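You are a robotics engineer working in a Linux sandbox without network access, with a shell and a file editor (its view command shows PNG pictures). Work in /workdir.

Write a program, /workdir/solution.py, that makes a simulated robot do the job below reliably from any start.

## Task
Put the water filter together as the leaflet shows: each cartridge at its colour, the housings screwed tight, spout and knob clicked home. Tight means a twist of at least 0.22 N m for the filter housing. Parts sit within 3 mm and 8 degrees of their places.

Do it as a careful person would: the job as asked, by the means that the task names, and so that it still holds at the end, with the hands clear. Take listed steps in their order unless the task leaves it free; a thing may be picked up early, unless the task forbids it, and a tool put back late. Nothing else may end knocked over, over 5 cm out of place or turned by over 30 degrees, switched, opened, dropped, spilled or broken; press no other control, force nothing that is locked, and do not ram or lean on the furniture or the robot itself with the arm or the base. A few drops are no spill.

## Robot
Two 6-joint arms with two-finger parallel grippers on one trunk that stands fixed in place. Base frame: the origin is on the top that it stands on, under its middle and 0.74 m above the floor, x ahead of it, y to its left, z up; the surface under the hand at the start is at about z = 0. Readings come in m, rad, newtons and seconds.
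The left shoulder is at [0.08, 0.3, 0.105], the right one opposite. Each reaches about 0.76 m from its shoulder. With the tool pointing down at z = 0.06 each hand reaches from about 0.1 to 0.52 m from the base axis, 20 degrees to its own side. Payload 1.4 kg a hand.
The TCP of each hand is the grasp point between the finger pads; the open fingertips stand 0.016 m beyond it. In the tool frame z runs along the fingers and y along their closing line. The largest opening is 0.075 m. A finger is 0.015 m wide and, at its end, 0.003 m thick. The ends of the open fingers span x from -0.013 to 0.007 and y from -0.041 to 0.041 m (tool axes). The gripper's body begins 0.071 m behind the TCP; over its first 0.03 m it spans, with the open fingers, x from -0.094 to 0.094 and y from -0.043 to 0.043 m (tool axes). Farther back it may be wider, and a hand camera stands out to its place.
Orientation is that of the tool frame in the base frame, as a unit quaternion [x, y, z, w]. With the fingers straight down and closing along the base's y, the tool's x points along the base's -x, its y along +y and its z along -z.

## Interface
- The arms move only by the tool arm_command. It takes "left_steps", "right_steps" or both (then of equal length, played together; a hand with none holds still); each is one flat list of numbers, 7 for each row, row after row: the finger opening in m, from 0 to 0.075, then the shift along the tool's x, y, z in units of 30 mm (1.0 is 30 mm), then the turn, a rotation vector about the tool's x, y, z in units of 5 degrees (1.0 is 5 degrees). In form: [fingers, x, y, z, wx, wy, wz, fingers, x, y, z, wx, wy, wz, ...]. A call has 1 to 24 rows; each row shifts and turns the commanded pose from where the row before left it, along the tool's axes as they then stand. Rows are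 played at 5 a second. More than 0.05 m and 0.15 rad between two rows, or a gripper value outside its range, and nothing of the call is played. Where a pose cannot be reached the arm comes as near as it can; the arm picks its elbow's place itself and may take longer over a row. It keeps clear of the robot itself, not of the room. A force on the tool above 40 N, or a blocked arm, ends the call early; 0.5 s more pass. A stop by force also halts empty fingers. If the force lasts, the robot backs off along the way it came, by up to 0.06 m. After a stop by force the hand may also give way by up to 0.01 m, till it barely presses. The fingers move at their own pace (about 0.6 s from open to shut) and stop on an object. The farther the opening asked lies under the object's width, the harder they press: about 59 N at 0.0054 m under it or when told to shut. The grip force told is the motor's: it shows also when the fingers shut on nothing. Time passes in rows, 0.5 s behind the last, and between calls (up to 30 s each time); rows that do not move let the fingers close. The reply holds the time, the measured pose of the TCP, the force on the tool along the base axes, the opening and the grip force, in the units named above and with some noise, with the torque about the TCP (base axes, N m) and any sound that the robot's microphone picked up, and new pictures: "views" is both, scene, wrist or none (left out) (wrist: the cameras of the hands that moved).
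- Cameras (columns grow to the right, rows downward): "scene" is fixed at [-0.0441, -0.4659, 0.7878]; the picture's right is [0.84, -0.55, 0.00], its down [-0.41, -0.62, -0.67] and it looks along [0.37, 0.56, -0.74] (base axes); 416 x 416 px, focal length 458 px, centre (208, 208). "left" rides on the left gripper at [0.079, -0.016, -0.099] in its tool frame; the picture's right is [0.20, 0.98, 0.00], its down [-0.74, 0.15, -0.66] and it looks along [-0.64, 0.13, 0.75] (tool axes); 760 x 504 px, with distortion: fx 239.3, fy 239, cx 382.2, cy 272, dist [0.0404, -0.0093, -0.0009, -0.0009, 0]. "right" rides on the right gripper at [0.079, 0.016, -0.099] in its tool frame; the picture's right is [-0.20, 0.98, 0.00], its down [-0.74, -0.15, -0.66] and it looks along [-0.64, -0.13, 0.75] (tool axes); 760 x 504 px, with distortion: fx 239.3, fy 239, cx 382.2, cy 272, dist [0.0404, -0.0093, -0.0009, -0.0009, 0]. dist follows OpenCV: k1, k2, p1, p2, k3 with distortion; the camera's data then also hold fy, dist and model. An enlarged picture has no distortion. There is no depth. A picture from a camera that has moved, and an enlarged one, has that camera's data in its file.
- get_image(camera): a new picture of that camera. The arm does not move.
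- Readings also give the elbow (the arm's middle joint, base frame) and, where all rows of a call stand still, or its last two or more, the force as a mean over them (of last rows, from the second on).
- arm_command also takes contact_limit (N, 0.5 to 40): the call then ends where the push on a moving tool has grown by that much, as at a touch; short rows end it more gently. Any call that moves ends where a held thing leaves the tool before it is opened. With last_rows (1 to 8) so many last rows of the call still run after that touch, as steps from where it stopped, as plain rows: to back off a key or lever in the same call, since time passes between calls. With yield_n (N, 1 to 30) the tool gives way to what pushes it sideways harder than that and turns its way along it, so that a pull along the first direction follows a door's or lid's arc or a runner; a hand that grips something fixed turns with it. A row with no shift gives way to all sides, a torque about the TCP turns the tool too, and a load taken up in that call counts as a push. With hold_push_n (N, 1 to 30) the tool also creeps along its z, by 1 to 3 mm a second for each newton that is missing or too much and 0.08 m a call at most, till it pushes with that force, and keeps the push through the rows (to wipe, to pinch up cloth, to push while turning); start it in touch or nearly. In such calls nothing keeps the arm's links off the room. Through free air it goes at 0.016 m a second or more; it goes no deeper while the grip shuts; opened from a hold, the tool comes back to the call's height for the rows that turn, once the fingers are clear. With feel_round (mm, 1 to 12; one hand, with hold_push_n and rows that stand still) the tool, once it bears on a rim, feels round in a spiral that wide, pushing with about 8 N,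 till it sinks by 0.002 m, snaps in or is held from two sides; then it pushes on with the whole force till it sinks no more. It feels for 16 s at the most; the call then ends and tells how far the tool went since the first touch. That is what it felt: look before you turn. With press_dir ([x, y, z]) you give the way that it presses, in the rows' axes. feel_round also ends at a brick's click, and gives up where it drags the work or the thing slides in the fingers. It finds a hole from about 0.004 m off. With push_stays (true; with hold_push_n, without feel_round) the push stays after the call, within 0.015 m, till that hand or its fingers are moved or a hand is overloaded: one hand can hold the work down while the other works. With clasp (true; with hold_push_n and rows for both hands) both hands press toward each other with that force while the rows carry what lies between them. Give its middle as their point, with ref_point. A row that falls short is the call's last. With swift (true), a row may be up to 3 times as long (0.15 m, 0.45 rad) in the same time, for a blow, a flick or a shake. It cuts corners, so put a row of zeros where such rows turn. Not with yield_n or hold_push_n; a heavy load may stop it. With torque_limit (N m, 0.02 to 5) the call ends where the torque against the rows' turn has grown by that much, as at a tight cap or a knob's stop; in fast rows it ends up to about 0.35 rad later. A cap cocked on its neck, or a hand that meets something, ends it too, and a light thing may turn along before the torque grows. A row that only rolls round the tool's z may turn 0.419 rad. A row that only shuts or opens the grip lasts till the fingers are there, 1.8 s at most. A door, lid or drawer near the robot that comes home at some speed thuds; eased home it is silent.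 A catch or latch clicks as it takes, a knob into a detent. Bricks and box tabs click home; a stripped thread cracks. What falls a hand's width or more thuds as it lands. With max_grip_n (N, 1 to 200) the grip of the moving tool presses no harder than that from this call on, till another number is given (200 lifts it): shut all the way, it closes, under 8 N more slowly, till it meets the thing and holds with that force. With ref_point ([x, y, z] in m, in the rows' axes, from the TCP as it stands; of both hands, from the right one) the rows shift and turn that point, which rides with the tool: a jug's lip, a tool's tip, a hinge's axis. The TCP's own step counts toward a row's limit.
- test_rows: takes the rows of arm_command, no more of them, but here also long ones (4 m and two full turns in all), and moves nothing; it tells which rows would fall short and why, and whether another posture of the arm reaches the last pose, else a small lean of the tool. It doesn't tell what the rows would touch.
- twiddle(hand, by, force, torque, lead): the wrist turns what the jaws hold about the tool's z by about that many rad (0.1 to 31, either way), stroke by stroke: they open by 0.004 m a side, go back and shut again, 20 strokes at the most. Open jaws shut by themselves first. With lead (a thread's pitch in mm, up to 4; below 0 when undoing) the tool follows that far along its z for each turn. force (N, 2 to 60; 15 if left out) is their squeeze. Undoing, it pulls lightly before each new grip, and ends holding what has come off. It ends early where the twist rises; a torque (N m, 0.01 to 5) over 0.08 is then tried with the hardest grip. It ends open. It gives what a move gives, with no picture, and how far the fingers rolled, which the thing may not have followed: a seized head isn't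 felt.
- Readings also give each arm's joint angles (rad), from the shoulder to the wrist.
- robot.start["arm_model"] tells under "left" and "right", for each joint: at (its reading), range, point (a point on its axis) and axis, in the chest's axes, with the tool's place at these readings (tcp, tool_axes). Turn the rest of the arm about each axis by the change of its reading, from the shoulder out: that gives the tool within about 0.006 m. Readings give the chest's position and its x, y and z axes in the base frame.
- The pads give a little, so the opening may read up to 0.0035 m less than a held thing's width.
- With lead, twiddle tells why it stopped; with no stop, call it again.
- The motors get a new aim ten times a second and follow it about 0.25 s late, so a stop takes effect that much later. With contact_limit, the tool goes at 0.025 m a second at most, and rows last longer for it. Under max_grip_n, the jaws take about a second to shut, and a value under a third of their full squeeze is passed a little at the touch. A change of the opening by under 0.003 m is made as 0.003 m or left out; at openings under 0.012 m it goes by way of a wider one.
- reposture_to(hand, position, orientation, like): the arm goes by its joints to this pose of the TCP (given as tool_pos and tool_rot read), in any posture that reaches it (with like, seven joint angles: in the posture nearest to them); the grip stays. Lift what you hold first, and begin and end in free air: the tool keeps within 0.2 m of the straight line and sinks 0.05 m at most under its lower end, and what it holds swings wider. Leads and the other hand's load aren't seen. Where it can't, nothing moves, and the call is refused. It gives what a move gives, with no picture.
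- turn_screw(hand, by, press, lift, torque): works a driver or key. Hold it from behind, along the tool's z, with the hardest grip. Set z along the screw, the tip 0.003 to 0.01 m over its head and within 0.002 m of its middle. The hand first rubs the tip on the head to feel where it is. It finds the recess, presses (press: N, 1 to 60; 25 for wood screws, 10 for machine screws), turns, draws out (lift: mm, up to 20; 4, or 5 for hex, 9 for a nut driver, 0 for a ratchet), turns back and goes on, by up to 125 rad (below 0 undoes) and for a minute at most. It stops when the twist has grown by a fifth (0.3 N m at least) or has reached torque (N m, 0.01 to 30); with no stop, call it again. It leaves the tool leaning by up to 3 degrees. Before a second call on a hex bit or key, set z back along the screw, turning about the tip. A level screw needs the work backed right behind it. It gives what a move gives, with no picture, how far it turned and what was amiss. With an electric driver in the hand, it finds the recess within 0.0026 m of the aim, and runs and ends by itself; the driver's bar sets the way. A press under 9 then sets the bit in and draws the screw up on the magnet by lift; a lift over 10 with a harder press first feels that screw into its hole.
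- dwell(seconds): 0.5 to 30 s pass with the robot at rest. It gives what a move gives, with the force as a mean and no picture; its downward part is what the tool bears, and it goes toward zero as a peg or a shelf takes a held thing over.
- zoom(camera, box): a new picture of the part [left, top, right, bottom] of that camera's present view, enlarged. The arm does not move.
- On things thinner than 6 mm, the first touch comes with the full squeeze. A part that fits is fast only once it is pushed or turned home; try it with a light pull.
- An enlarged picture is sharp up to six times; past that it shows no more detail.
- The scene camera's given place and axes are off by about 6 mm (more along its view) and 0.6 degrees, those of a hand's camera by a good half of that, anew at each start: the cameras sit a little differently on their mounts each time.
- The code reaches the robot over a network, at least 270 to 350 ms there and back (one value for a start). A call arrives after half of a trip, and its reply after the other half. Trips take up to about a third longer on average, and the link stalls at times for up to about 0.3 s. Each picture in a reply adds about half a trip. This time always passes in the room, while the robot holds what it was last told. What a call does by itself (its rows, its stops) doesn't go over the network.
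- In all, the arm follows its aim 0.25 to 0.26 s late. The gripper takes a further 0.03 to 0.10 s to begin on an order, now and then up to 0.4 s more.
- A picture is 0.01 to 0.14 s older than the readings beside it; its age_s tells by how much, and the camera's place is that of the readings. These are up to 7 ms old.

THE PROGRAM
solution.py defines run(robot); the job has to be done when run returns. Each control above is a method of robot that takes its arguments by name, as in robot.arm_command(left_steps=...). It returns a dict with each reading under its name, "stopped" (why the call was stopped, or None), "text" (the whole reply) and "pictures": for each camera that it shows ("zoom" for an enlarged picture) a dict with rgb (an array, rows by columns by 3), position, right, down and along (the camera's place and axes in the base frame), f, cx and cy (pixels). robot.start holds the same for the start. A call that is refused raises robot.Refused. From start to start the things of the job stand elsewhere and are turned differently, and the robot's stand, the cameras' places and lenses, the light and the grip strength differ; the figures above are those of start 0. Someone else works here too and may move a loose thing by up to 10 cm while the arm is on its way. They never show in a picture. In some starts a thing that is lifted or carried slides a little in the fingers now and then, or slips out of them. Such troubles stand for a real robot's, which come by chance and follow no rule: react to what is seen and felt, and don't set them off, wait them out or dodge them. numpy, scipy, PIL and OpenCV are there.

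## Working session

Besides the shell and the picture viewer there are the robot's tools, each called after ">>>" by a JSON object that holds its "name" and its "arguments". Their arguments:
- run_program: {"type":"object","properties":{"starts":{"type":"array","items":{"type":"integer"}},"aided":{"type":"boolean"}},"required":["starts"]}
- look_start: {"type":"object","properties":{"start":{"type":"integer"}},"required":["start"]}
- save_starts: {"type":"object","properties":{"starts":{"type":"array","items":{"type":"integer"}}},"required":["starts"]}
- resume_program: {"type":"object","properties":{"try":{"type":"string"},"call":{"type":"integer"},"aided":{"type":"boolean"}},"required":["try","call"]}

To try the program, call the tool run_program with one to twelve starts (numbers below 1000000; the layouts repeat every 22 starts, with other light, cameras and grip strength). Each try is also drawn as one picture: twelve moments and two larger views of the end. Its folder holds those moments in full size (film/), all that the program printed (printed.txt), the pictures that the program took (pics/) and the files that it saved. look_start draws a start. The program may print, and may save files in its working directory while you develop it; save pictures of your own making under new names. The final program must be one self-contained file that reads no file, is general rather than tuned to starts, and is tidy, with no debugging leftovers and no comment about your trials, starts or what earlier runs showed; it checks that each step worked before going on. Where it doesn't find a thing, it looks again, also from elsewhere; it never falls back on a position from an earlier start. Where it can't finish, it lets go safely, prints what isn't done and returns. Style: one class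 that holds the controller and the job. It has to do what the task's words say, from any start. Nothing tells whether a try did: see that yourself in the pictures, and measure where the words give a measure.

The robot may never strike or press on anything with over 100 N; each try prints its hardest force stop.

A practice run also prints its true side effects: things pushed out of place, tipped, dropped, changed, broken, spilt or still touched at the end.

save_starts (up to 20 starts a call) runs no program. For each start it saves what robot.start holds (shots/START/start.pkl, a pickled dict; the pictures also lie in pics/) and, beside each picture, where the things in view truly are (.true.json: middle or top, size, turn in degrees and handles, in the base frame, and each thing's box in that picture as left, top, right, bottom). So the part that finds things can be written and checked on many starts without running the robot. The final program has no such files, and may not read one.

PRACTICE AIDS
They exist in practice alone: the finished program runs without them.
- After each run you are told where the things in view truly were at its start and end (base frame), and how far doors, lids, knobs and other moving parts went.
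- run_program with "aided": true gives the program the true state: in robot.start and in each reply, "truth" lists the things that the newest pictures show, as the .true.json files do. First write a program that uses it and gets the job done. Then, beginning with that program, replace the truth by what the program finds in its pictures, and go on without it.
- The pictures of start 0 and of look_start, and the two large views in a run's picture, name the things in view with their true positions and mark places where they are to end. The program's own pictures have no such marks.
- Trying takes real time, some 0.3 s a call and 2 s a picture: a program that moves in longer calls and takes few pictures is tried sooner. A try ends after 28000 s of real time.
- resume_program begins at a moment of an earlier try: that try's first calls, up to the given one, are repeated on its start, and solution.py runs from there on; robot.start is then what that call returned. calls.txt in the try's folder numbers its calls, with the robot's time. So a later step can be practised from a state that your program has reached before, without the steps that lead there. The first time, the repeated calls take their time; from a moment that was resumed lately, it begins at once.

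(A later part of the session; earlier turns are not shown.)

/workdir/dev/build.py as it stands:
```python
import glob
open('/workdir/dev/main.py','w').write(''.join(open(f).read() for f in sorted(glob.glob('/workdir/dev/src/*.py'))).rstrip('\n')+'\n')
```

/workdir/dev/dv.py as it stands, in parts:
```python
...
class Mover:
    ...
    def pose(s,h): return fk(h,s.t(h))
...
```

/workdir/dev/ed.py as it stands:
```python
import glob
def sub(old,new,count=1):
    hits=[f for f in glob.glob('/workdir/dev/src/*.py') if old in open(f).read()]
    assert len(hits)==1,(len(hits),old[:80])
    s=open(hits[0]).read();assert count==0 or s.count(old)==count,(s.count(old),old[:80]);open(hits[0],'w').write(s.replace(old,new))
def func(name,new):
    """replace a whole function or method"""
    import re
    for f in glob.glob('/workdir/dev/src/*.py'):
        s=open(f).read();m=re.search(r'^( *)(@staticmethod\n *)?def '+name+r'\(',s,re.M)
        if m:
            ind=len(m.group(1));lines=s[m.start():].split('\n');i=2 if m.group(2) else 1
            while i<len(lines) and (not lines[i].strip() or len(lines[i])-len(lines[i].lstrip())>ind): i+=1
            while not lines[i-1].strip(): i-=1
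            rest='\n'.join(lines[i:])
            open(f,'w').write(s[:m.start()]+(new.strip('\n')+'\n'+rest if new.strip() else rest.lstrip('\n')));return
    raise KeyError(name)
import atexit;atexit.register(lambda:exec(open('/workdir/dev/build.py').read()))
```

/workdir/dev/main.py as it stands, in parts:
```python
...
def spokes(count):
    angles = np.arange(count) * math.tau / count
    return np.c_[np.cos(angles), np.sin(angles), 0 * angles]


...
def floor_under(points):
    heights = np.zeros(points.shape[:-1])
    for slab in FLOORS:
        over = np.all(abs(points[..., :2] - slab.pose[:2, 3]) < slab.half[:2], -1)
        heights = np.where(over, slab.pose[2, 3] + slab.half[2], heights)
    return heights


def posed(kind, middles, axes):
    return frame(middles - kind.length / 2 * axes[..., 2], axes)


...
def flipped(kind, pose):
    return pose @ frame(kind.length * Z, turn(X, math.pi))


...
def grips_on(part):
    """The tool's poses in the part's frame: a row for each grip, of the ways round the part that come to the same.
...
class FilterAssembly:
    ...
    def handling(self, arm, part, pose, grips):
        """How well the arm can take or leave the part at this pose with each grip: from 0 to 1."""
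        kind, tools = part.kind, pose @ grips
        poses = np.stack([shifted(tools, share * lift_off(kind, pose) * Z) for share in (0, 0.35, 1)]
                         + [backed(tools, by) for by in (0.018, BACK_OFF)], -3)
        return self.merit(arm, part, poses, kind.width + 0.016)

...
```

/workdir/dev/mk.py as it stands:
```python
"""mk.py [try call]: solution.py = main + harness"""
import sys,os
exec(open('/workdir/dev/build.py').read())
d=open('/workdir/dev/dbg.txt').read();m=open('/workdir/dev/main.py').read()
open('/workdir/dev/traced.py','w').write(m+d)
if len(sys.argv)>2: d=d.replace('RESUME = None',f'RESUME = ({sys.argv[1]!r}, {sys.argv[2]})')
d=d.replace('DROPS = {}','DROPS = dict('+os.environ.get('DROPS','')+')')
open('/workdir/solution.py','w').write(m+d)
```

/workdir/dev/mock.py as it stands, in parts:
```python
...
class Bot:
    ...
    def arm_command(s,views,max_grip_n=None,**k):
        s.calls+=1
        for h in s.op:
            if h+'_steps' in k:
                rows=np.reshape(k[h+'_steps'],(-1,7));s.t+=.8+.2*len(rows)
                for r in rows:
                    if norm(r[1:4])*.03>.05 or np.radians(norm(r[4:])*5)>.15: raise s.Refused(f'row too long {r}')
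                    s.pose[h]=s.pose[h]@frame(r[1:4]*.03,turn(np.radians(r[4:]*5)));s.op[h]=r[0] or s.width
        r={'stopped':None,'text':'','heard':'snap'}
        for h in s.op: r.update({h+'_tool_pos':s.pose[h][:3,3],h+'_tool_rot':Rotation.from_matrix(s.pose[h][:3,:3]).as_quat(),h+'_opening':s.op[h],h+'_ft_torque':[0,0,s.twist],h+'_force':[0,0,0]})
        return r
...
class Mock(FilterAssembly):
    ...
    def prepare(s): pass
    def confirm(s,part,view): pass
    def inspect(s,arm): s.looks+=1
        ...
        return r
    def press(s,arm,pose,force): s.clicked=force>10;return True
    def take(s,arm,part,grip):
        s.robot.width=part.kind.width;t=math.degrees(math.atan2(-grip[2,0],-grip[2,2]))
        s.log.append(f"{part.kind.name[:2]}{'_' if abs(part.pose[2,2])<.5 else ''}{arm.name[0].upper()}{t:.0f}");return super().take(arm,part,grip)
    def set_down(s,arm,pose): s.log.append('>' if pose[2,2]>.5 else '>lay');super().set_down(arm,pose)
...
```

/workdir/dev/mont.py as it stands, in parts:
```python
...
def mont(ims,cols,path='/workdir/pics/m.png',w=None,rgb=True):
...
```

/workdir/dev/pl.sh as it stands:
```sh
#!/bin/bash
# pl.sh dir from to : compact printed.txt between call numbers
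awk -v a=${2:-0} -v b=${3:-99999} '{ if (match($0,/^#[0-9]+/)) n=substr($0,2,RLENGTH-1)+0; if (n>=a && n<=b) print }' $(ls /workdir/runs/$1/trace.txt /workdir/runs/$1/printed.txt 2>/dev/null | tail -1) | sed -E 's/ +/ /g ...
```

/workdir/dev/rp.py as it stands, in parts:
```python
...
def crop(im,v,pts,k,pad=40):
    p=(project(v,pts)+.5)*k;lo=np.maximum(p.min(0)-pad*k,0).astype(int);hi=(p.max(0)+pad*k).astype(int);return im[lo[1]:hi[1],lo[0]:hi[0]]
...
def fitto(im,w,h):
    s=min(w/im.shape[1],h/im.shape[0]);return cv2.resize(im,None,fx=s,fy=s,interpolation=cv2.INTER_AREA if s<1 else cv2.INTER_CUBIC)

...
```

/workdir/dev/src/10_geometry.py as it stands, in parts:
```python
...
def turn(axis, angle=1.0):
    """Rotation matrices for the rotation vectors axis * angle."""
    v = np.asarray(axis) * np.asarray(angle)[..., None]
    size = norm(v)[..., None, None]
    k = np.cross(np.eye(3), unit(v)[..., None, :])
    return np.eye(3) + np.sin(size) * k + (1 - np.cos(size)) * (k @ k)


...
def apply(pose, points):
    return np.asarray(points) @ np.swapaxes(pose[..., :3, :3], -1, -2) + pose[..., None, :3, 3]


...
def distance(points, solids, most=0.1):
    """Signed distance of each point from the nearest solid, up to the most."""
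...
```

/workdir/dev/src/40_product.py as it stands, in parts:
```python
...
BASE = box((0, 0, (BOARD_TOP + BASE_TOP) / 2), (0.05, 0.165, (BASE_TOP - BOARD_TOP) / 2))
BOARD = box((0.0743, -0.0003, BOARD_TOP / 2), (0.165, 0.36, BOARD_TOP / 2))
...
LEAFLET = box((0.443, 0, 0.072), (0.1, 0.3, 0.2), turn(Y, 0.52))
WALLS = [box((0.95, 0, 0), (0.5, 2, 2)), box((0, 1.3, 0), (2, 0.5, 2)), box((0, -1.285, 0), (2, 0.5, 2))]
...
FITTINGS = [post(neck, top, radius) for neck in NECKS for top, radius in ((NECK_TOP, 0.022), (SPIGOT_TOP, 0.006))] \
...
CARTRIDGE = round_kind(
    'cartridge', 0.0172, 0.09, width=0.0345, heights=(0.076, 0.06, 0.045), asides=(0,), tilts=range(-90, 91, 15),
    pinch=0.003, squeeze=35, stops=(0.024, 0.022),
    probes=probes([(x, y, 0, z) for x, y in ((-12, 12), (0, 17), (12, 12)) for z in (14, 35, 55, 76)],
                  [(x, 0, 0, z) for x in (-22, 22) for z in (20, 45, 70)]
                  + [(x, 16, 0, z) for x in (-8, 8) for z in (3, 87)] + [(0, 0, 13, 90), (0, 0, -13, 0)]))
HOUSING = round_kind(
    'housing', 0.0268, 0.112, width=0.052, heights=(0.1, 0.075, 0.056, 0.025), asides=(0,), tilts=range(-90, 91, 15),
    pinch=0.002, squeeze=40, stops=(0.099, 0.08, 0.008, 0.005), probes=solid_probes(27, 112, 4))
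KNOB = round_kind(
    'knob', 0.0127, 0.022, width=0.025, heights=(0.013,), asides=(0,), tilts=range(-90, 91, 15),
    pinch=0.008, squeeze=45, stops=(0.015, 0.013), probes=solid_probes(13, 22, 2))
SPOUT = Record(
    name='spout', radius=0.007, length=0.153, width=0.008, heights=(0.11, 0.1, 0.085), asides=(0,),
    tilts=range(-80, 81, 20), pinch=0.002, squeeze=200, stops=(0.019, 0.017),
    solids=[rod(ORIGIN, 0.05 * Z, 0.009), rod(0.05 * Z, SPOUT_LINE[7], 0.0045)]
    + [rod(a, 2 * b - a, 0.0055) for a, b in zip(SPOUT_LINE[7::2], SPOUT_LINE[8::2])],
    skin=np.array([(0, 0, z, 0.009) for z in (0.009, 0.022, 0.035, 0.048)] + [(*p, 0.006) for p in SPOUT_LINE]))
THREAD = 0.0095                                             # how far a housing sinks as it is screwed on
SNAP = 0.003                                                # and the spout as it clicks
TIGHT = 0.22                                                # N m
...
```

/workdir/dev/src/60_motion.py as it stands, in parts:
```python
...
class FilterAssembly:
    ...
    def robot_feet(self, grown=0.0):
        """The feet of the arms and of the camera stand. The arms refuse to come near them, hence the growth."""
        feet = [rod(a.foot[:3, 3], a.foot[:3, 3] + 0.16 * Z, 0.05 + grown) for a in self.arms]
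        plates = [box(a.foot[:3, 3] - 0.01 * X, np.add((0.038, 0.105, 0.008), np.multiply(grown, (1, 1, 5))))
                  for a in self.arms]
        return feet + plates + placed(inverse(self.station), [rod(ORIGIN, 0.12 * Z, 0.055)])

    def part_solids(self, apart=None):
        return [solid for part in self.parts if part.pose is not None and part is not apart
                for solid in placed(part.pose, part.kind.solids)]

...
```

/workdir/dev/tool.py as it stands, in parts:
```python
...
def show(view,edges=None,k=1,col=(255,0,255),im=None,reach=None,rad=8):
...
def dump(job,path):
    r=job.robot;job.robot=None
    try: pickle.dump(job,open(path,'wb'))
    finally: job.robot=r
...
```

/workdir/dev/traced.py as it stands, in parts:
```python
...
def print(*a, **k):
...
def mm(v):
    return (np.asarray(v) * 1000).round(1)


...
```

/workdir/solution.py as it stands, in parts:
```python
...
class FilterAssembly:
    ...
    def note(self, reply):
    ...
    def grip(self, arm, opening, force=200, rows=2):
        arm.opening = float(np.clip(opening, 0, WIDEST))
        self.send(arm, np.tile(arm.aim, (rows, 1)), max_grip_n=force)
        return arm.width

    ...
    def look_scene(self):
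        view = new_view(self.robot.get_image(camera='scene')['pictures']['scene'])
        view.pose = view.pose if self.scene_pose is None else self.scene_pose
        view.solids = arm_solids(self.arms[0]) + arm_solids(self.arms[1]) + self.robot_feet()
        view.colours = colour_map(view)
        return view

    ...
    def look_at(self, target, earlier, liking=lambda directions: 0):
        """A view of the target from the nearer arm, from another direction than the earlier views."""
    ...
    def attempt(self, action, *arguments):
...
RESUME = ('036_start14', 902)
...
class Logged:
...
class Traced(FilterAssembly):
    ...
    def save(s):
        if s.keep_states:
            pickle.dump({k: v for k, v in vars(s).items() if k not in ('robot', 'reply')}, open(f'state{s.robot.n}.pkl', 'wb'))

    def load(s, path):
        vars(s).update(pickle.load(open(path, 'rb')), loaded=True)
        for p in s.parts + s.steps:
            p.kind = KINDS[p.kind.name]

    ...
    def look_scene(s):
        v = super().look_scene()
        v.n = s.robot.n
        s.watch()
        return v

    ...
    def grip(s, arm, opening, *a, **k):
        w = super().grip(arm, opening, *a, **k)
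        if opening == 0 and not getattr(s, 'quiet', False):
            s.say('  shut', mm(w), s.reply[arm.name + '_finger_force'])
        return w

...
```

```bash
cd /workdir/dev; sed -i 's/def take(s,arm,part,grip):/def grasp(s,arm,part,grip):/; s/return super().take(arm,part,grip)/return super().grasp(arm,part,grip)/; s/def confirm(s,part,view): pass/def confirm(s,part,*view): pass\n    def look_at(s,*a): s.looks+=1\n    def search(s,*a): pass/' mock.py; sed -i "s/{arm.name\[0\].upper()}{t:.0f}\")/{arm.name[0].upper()}{t:.0f}\"+'*'*part.awkward)/; s/def press(s,arm,pose,force): s.clicked=force>10;return True/def press(s,arm,pose,force): s.clicked=force>10;s.robot.heard='';return True/; s/'heard':'snap'/'heard':''/" mock.py
cat > y8.py <<'E'
from mock import *
i=int(sys.argv[1]);kind={'c':CARTRIDGE,'h':HOUSING,'k':KNOB}[sys.argv[2]]
j=Mock(i,1);rs=np.random.default_rng(i)
part=[p for p in j.parts if p.kind is kind][0];j.parts=[part]+[p for p in j.parts if p.kind is SPOUT]
print(i,kind.name,[mm(a.foot[:2,3]) for a in j.arms])
for x in np.arange(.39,-.35,-.06):
    row=''
    for y in np.arange(.74,-.76,-.04):
        for k in range(6):
            m=np.array([x,y,0]);m[2]=floor_under(m)+kind.radius
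            p0=posed(kind,m,turn(Z,rs.uniform(0,7))@turn(Y,math.pi/2));pts=apply(p0,kind.skin[:,:3])
            if distance(pts,[BASE,LEAFLET,BOARD]+WALLS+FITTINGS[:9]+j.robot_feet()+j.part_solids(part)).min()>-.001: break
        else: row+=' ';continue
        part.pose=p0;c='#'
        for part.awkward in range(3):
            g=grips_on(part);g=g[abs(g[:,0,2,2])<.9]
            ends=[p0]+[flipped(kind,p0)]*(kind is CARTRIDGE)
            t=max(j.handling(a,part,p,g).max() for a in j.arms for p in ends)
            if t>.01: c='.12'[part.awkward];break
            if t>0 and part.awkward==2: c='m'
        row+=c
    print(f'{x:5.2f} {row}',flush=True)
E
(timeout 560 python y8.py 12 h > a1.txt 2>&1 &) ; sleep 2; timeout 560 python y8.py 2 c > a2.txt 2>&1; sleep 5; cat a1.txt a2.txt
```

```text
12 housing [array([-220.,  155.]), array([-220., -445.])]
 0.39 ##m#mm22122                .2212111m12
 0.33 ##mm22.111                 1..11.11221
 0.27 mm#m211...                 .......1.12
 0.21 #211.1... ................1..........2
 0.15 2.1...... ............. 1............ 
 0.09 112.1.... ....... ..  1..... ........1
 0.03 ...1..... ....        . ............. 
-0.03 ..1...... ....        . .... .........
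-0.09 1.............2.2.  ..................
-0.15 ..1..........   m...........m   .....2
-0.21 ..1........2      2..2  ...      2....
-0.27 211.........      11     1.      ....2
-0.33 111...1.111111m211111    1111222111.1 
2 cartridge [array([-170.,  205.]), array([-170., -395.])]
 0.39 ####2#m.mm2                22.m....2##
 0.33 #m#2m2.2..2                ......2..22
 0.27 m2#........  mm m  22 m  m2........2.2
 0.21 #........2.................. ........2
 0.15 .2....... ............  ....2.........
 0.09 ......... ...... .. ........ ........2
 0.03 22.......2....  . .  .  .... ........2
-0.03 2........ ...2   ..  .. .... ........m
-0.09 .2..........22.m2..........2 2.......2
-0.15 m..........      2..222..2      1....2
-0.21 m2.1..1...1      212   ..1      11.11.
-0.27 111....1.111mmm22112   2111mm#m111111m
-0.33 221111.111212m11111111111112m#2211.112
```

```bash
cd /workdir/dev; (timeout 500 python mock.py 1 14 9 1 > a1.txt 2>&1 &) ; sleep 2; timeout 500 python mock.py 1 5 15 0 > a2.txt 2>&1; sleep 15; cat a1.txt a2.txt
```

```text
The filter is put together.
14 61s sim 967 calls 380 looks 86 seL0 seL10 seL10 caL15 caL15 caL15 ho_R-90 >lay ho_L-60 > hoL30 [l12x120] hoL45 [l18x120] ho_R-60 > hoR30 [l18x105] knR30 spR40 !0.5 !0.1 spR40
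The filter is put together.
9 30s sim 924 calls 370 looks 83 seL0 seL10 seL10 caL15 caL15 ca_L60 hoL30 [l18x105] ho_R75 > hoL30 [l12x120] ho_R75 > hoL30 [l18x105] knL0 spR40 spR40
The filter is put together.
5 27s sim 905 calls 362 looks 80 seL0 seL0 seL0 caL15 caL15 caL15 hoL45 [l12x105] hoL45 [l12x105] ho_L-60 > hoL30 [l12x120] knL0 spR40 spL20
The filter is put together.
15 36s sim 878 calls 354 looks 80 seL0 seL0 seL10 caR45 caL15 ca_L60 hoL30 [l12x105] hoR30 [l12x105] ho_R75 > hoR30 [l18x120] knR30 spR40 !0.5 !0.1 spR40
The filter is put together.
0 23s sim 851 calls 340 looks 77 seL0 seL0 seL10 caL15 caL15 caL15 hoL30 [l12x105] hoR45 [l12x105] ho_R60 [l25x120] knL-15 spR40 spR40
```

```bash
cd /workdir/dev; cat a1.txt; for d in 036_start14 036_start9 036_start13 036_start12; do grep -E "=== step (9|10) .* try 1$" ../runs/$d/trace.txt; done; python mk.py 036_start14 $(grep -E "=== step 10 .* try 1$" ../runs/036_start14/trace.txt | sed -E 's/#([0-9]+).*/\1/'); grep "^RESUME\|^DROPS" ../solution.py
```

```text
The filter is put together.
14 61s sim 967 calls 380 looks 86 seL0 seL10 seL10 caL15 caL15 caL15 ho_R-90 >lay ho_L-60 > hoL30 [l12x120] hoL45 [l18x120] ho_R-60 > hoR30 [l18x105] knR30 spR40 !0.5 !0.1 spR40
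The filter is put together.
9 30s sim 924 calls 370 looks 83 seL0 seL10 seL10 caL15 caL15 ca_L60 hoL30 [l18x105] ho_R75 > hoL30 [l12x120] ho_R75 > hoL30 [l18x105] knL0 spR40 spR40
#739 1636s === step 9 teal knob try 1
#769 1700s === step 10 chrome spout try 1
#683 1529s === step 9 teal knob try 1
#714 1594s === step 10 chrome spout try 1
#635 1430s === step 9 teal knob try 1
#670 1500s === step 10 chrome spout try 1
#920 2190s === step 9 teal knob try 1
#953 2251s === step 10 chrome spout try 1
RESUME = ('036_start14', 769)
DROPS = dict()
```

>>> {"name": "resume_program", "arguments": {"try": "036_start14", "call": 769, "aided": true}}

```text
start 14: the program ran to its end; ended at 1847 s after 65 calls; force stops 0; side effects: none; picture: runs/038_start14/film.png
truly, at the start (base frame, m): housing seal middle [0.415, 0.24, 0.021], turned -90.0 degrees; sediment cartridge middle [0.27, 0.265, 0.055], turned 117.0 degrees; housing seal middle [0.415, 0.148, 0.021], turned -90.0 degrees; carbon cartridge middle [0.378, 0.321, 0.055], turned 76.0 degrees; housing seal middle [0.415, 0.056, 0.021], turned -90.0 degrees; ceramic cartridge middle [0.226, 0.367, 0.055], turned 85.0 degrees; filter housing middle [0.169, -0.255, 0.034], turned -130.0 degrees; filter housing middle [0.302, -0.195, 0.037], turned 144.0 degrees; filter spout middle [0.43, -0.148, 0.087], turned -90.0 degrees; flow knob middle [0.509, -0.069, 0.021], turned 180.0 degrees; grey filter board middle [0.355, 0.045, 0.014], turned -90.0 degrees; water filter base middle [0.28, 0.045, 0.046], turned -90.0 degrees; leaflet middle [0.638, 0.055, 0.133], turned -90.0 degrees
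truly, at the end (base frame, m): sediment cartridge middle [0.279, 0.166, 0.107], turned 102.0 degrees; carbon cartridge middle [0.279, 0.084, 0.107], turned 31.0 degrees; ceramic cartridge middle [0.279, 0.002, 0.107], turned -19.0 degrees; filter housing middle [0.279, 0.166, 0.106], turned -55.0 degrees; filter housing middle [0.279, 0.084, 0.106], turned -107.0 degrees; filter housing middle [0.279, 0.002, 0.106], turned 152.0 degrees; filter spout middle [0.299, -0.121, 0.125], turned -89.0 degrees
The filter is put together.
```

```bash
cd /workdir/dev; cat a1.txt | tail -2; ./pl.sh 038_start14
```

```text
The filter is put together.
1 51s sim 951 calls 368 looks 83 seL0 seL10 seL10 caL15 caL15 caL15 ho_R75 [l12x120] ho_R-60 > hoR45 [l18x120] ho_R120* >lay ho_R60 [l18x105] knR-30 spR40 !0.5 !0.1 spR40
#769 1701s === step 10 chrome spout try 2
#770 1701s take chrome spout [150.1 -158.9 12.1] ax [8. -83. 996.] left tilt 60 at [-1.2 0. 101.9]
#775 1718s look l 40 0.89 
 chrome spout n1 73 0.75 0.75/0.60 [149.3 -159.2 13.2] ax [1. -69. 998.] moved [-1.3 0.7 1.1] yaw -90.0/-90.0 ERR [-1.6 1.4 3. ] tilt 4.0/4
#781 1731s shut 7.8 59.9
#783 1733s look l 29 1.0 
 inspect H0 [39, 30, 26] 0.77 of 66 [149.5 -159.9 40.2] ax [-1. -66. 998.] moved [-0.5 -0.6 -0.6] yaw -90.4/-90.0 ERR [-1.8 -0. 2.1] tilt 3.8/4
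#786 1744s look l 19 1.0 
 inspect H0 [36, 31, 11] 0.68 of 66 [15.3 -133.1 70.3] ax [19. -30. 999.] moved [0.1 -0.3 0.1] yaw -61.5/-61.0 ERR [-1.4 0.1 3.2] tilt 2.0/1
#791 1755s lower 19.0 [20.4 -137.1 65.1] ax [0. -1. 1000.]
#792 1755s look l 20 1.0 
 inspect H0 [27, 19, 3] 0.68 of 66 [20.9 -135.8 64.5] ax [1. -21. 1000.] moved [0.5 -0.5 -0.1] yaw -62.1/-61.0 ERR [-0.5 0.9 2. ] tilt 1.2/1
#798 1766s lower 17.0 [20.5 -136.7 62.7] ax [-0. -4. 1000.]
#800 1770s press 2.5 [22.2 -138.3 50.5] ax [-1. -2. 1000.] [1.2, -0.3, -2.2] 
#804 1776s look l 14 0.78 UNS
 chrome spout n1 70 0.74 0.74/0.60 [20.5 -137.1 46.2] ax [76. -118. 990.] moved [6.3 -8.2 -0.5] yaw -58.0/-60.0 ERR [6.7 -6.8 -5.6] tilt 8.1/0
#804 1776s === step 10 chrome spout try 3
#808 1786s look l 34 0.83 
#811 1796s look l 54 0.93 
 chrome spout n2 130 0.59 1.19/1.20 [18.9 -137.8 49. ] ax [21. -7. 1000.] moved [-5.7 7.9 3.5] yaw -62.5/-60.0 ERR [-1. -0. 1.5] tilt 1.3/0
#811 1796s take chrome spout [18.9 -137.8 49. ] ax [21. -7. 1000.] left tilt 40 at [-0.5 0. 112.2]
#813 1804s look l 43 0.9 
 chrome spout n1 83 0.76 0.76/0.60 [18.4 -137.8 48. ] ax [27. -31. 999.] moved [-0.1 -1.9 -1. ] yaw -60.6/-60.0 ERR [-0.2 -1.5 -0.2] tilt 2.3/0
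#817 1815s shut 7.7 60.0
#823 1824s lower 2.0 [19.8 -138.7 49.5] ax [0. 3. 1000.]
#824 1825s press 7 [20.3 -136.7 46.2] ax [1. -3. 1000.] [0.8, -2.1, 9.9] 
#825 1827s press 12 [19.3 -137.1 44.2] ax [-1. -1. 1000.] [1.1, -1.6, 14.2] 
 #826 heard: snap
#826 1828s press 16 [18.3 -137.6 41.9] ax [2. -2. 1000.] [-0.2, -0.5, 17.4] CLICK
#827 1830s press 19 [17.5 -136.3 39.2] ax [6. -8. 1000.] [-0.7, 0.3, 20.6] CLICK
#831 1837s look l 34 0.97 
 chrome spout n1 33 0.69 0.69/0.60 [20.6 -138. 45.6] ax [-23. -19. 1000.] moved [-1.2 -1.4 -0.4] yaw -86.1/-89.0 ERR [0.7 -1.4 -0.9] tilt 1.7/0
#831 1837s === step 10 chrome spout try 4
The filter is put together.
#834 1847s end; cpu 28
```

```bash
cd /workdir/dev; cat > e.py <<'E'
from ed import *
sub('SNAP = 0.003 ','SNAP = 0.002 ')
sub('stops=(0.019, 0.017)','stops=(0.02, 0.018)')
E
python e.py; cat > xp3.txt <<'E'


def run(robot):
    job = Traced(Logged(robot, RESUME[1]))
    job.load(f'/workdir/runs/{RESUME[0]}/state{RESUME[1]}.pkl')
    job.note(robot.start)
    step = job.steps[-1]
    while DROPS['spout']:
        job.attempt(job.advance, step)
    part = [p for p in job.parts if p.kind is SPOUT][0]
    for arm in job.arms:
        if arm.opening == 0:
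            job.grip(arm, 0.024)
    job.save()
    views = [job.look_scene()]
    for k in range(6):
        views.append(job.look_at(part.last_place if part.pose is None else part.pose[:3, 3], views))
    pickle.dump((views, job.robot.truth, job.station, job.part_solids()), open('views.pkl', 'wb'))
E
DROPS="spout=1" python mk.py 036_start14 769; cat xp3.txt >> ../solution.py
```

```text
(no output)
```

>>> {"name": "resume_program", "arguments": {"try": "036_start14", "call": 769, "aided": true}}

```text
start 14: the program ran to its end; ended at 1786 s after 31 calls; force stops 0; side effects: none; picture: runs/039_start14/film.png
truly, at the start (base frame, m): housing seal middle [0.415, 0.24, 0.021], turned -90.0 degrees; sediment cartridge middle [0.27, 0.265, 0.055], turned 117.0 degrees; housing seal middle [0.415, 0.148, 0.021], turned -90.0 degrees; carbon cartridge middle [0.378, 0.321, 0.055], turned 76.0 degrees; housing seal middle [0.415, 0.056, 0.021], turned -90.0 degrees; ceramic cartridge middle [0.226, 0.367, 0.055], turned 85.0 degrees; filter housing middle [0.169, -0.255, 0.034], turned -130.0 degrees; filter housing middle [0.302, -0.195, 0.037], turned 144.0 degrees; filter spout middle [0.43, -0.148, 0.087], turned -90.0 degrees; flow knob middle [0.509, -0.069, 0.021], turned 180.0 degrees; grey filter board middle [0.355, 0.045, 0.014], turned -90.0 degrees; water filter base middle [0.28, 0.045, 0.046], turned -90.0 degrees; leaflet middle [0.638, 0.055, 0.133], turned -90.0 degrees
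truly, at the end (base frame, m): sediment cartridge middle [0.279, 0.166, 0.107], turned 102.0 degrees; housing seal middle [0.28, 0.166, 0.048], turned -61.0 degrees; carbon cartridge middle [0.279, 0.084, 0.107], turned 31.0 degrees; housing seal middle [0.279, 0.084, 0.048], turned -106.0 degrees; ceramic cartridge middle [0.279, 0.002, 0.107], turned -19.0 degrees; filter housing middle [0.279, 0.166, 0.106], turned -55.0 degrees; filter housing middle [0.279, 0.084, 0.106], turned -107.0 degrees; filter housing middle [0.279, 0.002, 0.106], turned 152.0 degrees; filter spout middle [0.463, -0.114, 0.017], turned 81.0 degrees; flow knob middle [0.253, -0.068, 0.06], turned -120.0 degrees; water filter base middle [0.279, 0.046, 0.046], turned -90.0 degrees; grey filter board middle [0.355, 0.045, 0.014], turned -90.0 degrees; leaflet middle [0.638, 0.055, 0.133], turned -90.0 degrees
```

>>> {"name": "resume_program", "arguments": {"try": "036_start14", "call": 769, "aided": true}}

```text
start 14: the program ran to its end; ended at 1790 s after 34 calls; force stops 0; side effects: none; picture: runs/040_start14/film.png
truly, at the start (base frame, m): housing seal middle [0.415, 0.24, 0.021], turned -90.0 degrees; sediment cartridge middle [0.27, 0.265, 0.055], turned 117.0 degrees; housing seal middle [0.415, 0.148, 0.021], turned -90.0 degrees; carbon cartridge middle [0.378, 0.321, 0.055], turned 76.0 degrees; housing seal middle [0.415, 0.056, 0.021], turned -90.0 degrees; ceramic cartridge middle [0.226, 0.367, 0.055], turned 85.0 degrees; filter housing middle [0.169, -0.255, 0.034], turned -130.0 degrees; filter housing middle [0.302, -0.195, 0.037], turned 144.0 degrees; filter spout middle [0.43, -0.148, 0.087], turned -90.0 degrees; flow knob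 middle [0.509, -0.069, 0.021], turned 180.0 degrees; grey filter board middle [0.355, 0.045, 0.014], turned -90.0 degrees; water filter base middle [0.28, 0.045, 0.046], turned -90.0 degrees; leaflet middle [0.638, 0.055, 0.133], turned -90.0 degrees
truly, at the end (base frame, m): housing seal middle [0.278, 0.002, 0.048], turned -59.0 degrees; sediment cartridge middle [0.279, 0.166, 0.107], turned 102.0 degrees; housing seal middle [0.28, 0.166, 0.048], turned -61.0 degrees; carbon cartridge middle [0.279, 0.084, 0.107], turned 31.0 degrees; housing seal middle [0.279, 0.084, 0.048], turned -106.0 degrees; ceramic cartridge middle [0.279, 0.002, 0.107], turned -19.0 degrees; filter housing middle [0.279, 0.166, 0.106], turned -55.0 degrees; filter housing middle [0.279, 0.084, 0.106], turned -107.0 degrees; filter housing middle [0.279, 0.002, 0.106], turned 152.0 degrees; filter spout middle [0.332, -0.214, 0.018], turned -59.0 degrees; flow knob middle [0.253, -0.068, 0.06], turned -120.0 degrees; water filter base middle [0.279, 0.046, 0.046], turned -90.0 degrees; grey filter board middle [0.355, 0.045, 0.014], turned -90.0 degrees; leaflet middle [0.638, 0.055, 0.133], turned -90.0 degrees
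```

>>> {"name": "resume_program", "arguments": {"try": "036_start14", "call": 769, "aided": true}}

```text
start 14: the program ran to its end; ended at 1788 s after 36 calls; force stops 0; side effects: none; picture: runs/041_start14/film.png
truly, at the start (base frame, m): housing seal middle [0.415, 0.24, 0.021], turned -90.0 degrees; sediment cartridge middle [0.27, 0.265, 0.055], turned 117.0 degrees; housing seal middle [0.415, 0.148, 0.021], turned -90.0 degrees; carbon cartridge middle [0.378, 0.321, 0.055], turned 76.0 degrees; housing seal middle [0.415, 0.056, 0.021], turned -90.0 degrees; ceramic cartridge middle [0.226, 0.367, 0.055], turned 85.0 degrees; filter housing middle [0.169, -0.255, 0.034], turned -130.0 degrees; filter housing middle [0.302, -0.195, 0.037], turned 144.0 degrees; filter spout middle [0.43, -0.148, 0.087], turned -90.0 degrees; flow knob middle [0.509, -0.069, 0.021], turned 180.0 degrees; grey filter board middle [0.355, 0.045, 0.014], turned -90.0 degrees; water filter base middle [0.28, 0.045, 0.046], turned -90.0 degrees; leaflet middle [0.638, 0.055, 0.133], turned -90.0 degrees
truly, at the end (base frame, m): housing seal middle [0.278, 0.002, 0.048], turned -59.0 degrees; sediment cartridge middle [0.279, 0.166, 0.107], turned 102.0 degrees; housing seal middle [0.28, 0.166, 0.048], turned -61.0 degrees; carbon cartridge middle [0.279, 0.084, 0.107], turned 31.0 degrees; housing seal middle [0.279, 0.084, 0.048], turned -106.0 degrees; ceramic cartridge middle [0.279, 0.002, 0.107], turned -19.0 degrees; filter housing middle [0.279, 0.166, 0.106], turned -55.0 degrees; filter housing middle [0.279, 0.084, 0.106], turned -107.0 degrees; filter housing middle [0.279, 0.002, 0.106], turned 152.0 degrees; filter spout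 middle [0.441, -0.144, 0.018], turned -143.0 degrees; flow knob middle [0.253, -0.068, 0.06], turned -120.0 degrees; water filter base middle [0.279, 0.046, 0.046], turned -90.0 degrees; grey filter board middle [0.355, 0.045, 0.014], turned -90.0 degrees; leaflet middle [0.638, 0.055, 0.133], turned -90.0 degrees
```

```bash
cd /workdir/dev; cat > y9.py <<'E'
from rp import *
ims=[]
for d in sys.argv[1:]:
    views,T,st,sol=pickle.load(open(f'/workdir/runs/{d}/views.pkl','rb'))
    t=[t for t in T if 'spout' in t['name']][0];print(t)
    c=np.array(t['centre'])-[.279,.046,0]
    for v in views[1:]:
        ims.append(fitto(crop(show(v,None,3),v,c+.08*spokes(8),3,5),260,330))
mont(ims,6)
E
python y9.py 039_start14 040_start14 041_start14
```

```text
{'name': 'filter spout', 'centre': [0.463, -0.114, 0.017], 'size': [0.076, 0.018, 0.153], 'yaw': 81.0, 'tilt': 93, 'foot_top_z': [0.004, 0.03]}
{'name': 'filter spout', 'centre': [0.332, -0.214, 0.018], 'size': [0.076, 0.018, 0.153], 'yaw': -59.0, 'tilt': 92, 'foot_top_z': [0.005, 0.03]}
{'name': 'filter spout', 'centre': [0.441, -0.144, 0.018], 'size': [0.076, 0.018, 0.153], 'yaw': -143.0, 'tilt': 93, 'foot_top_z': [0.005, 0.031]}
```

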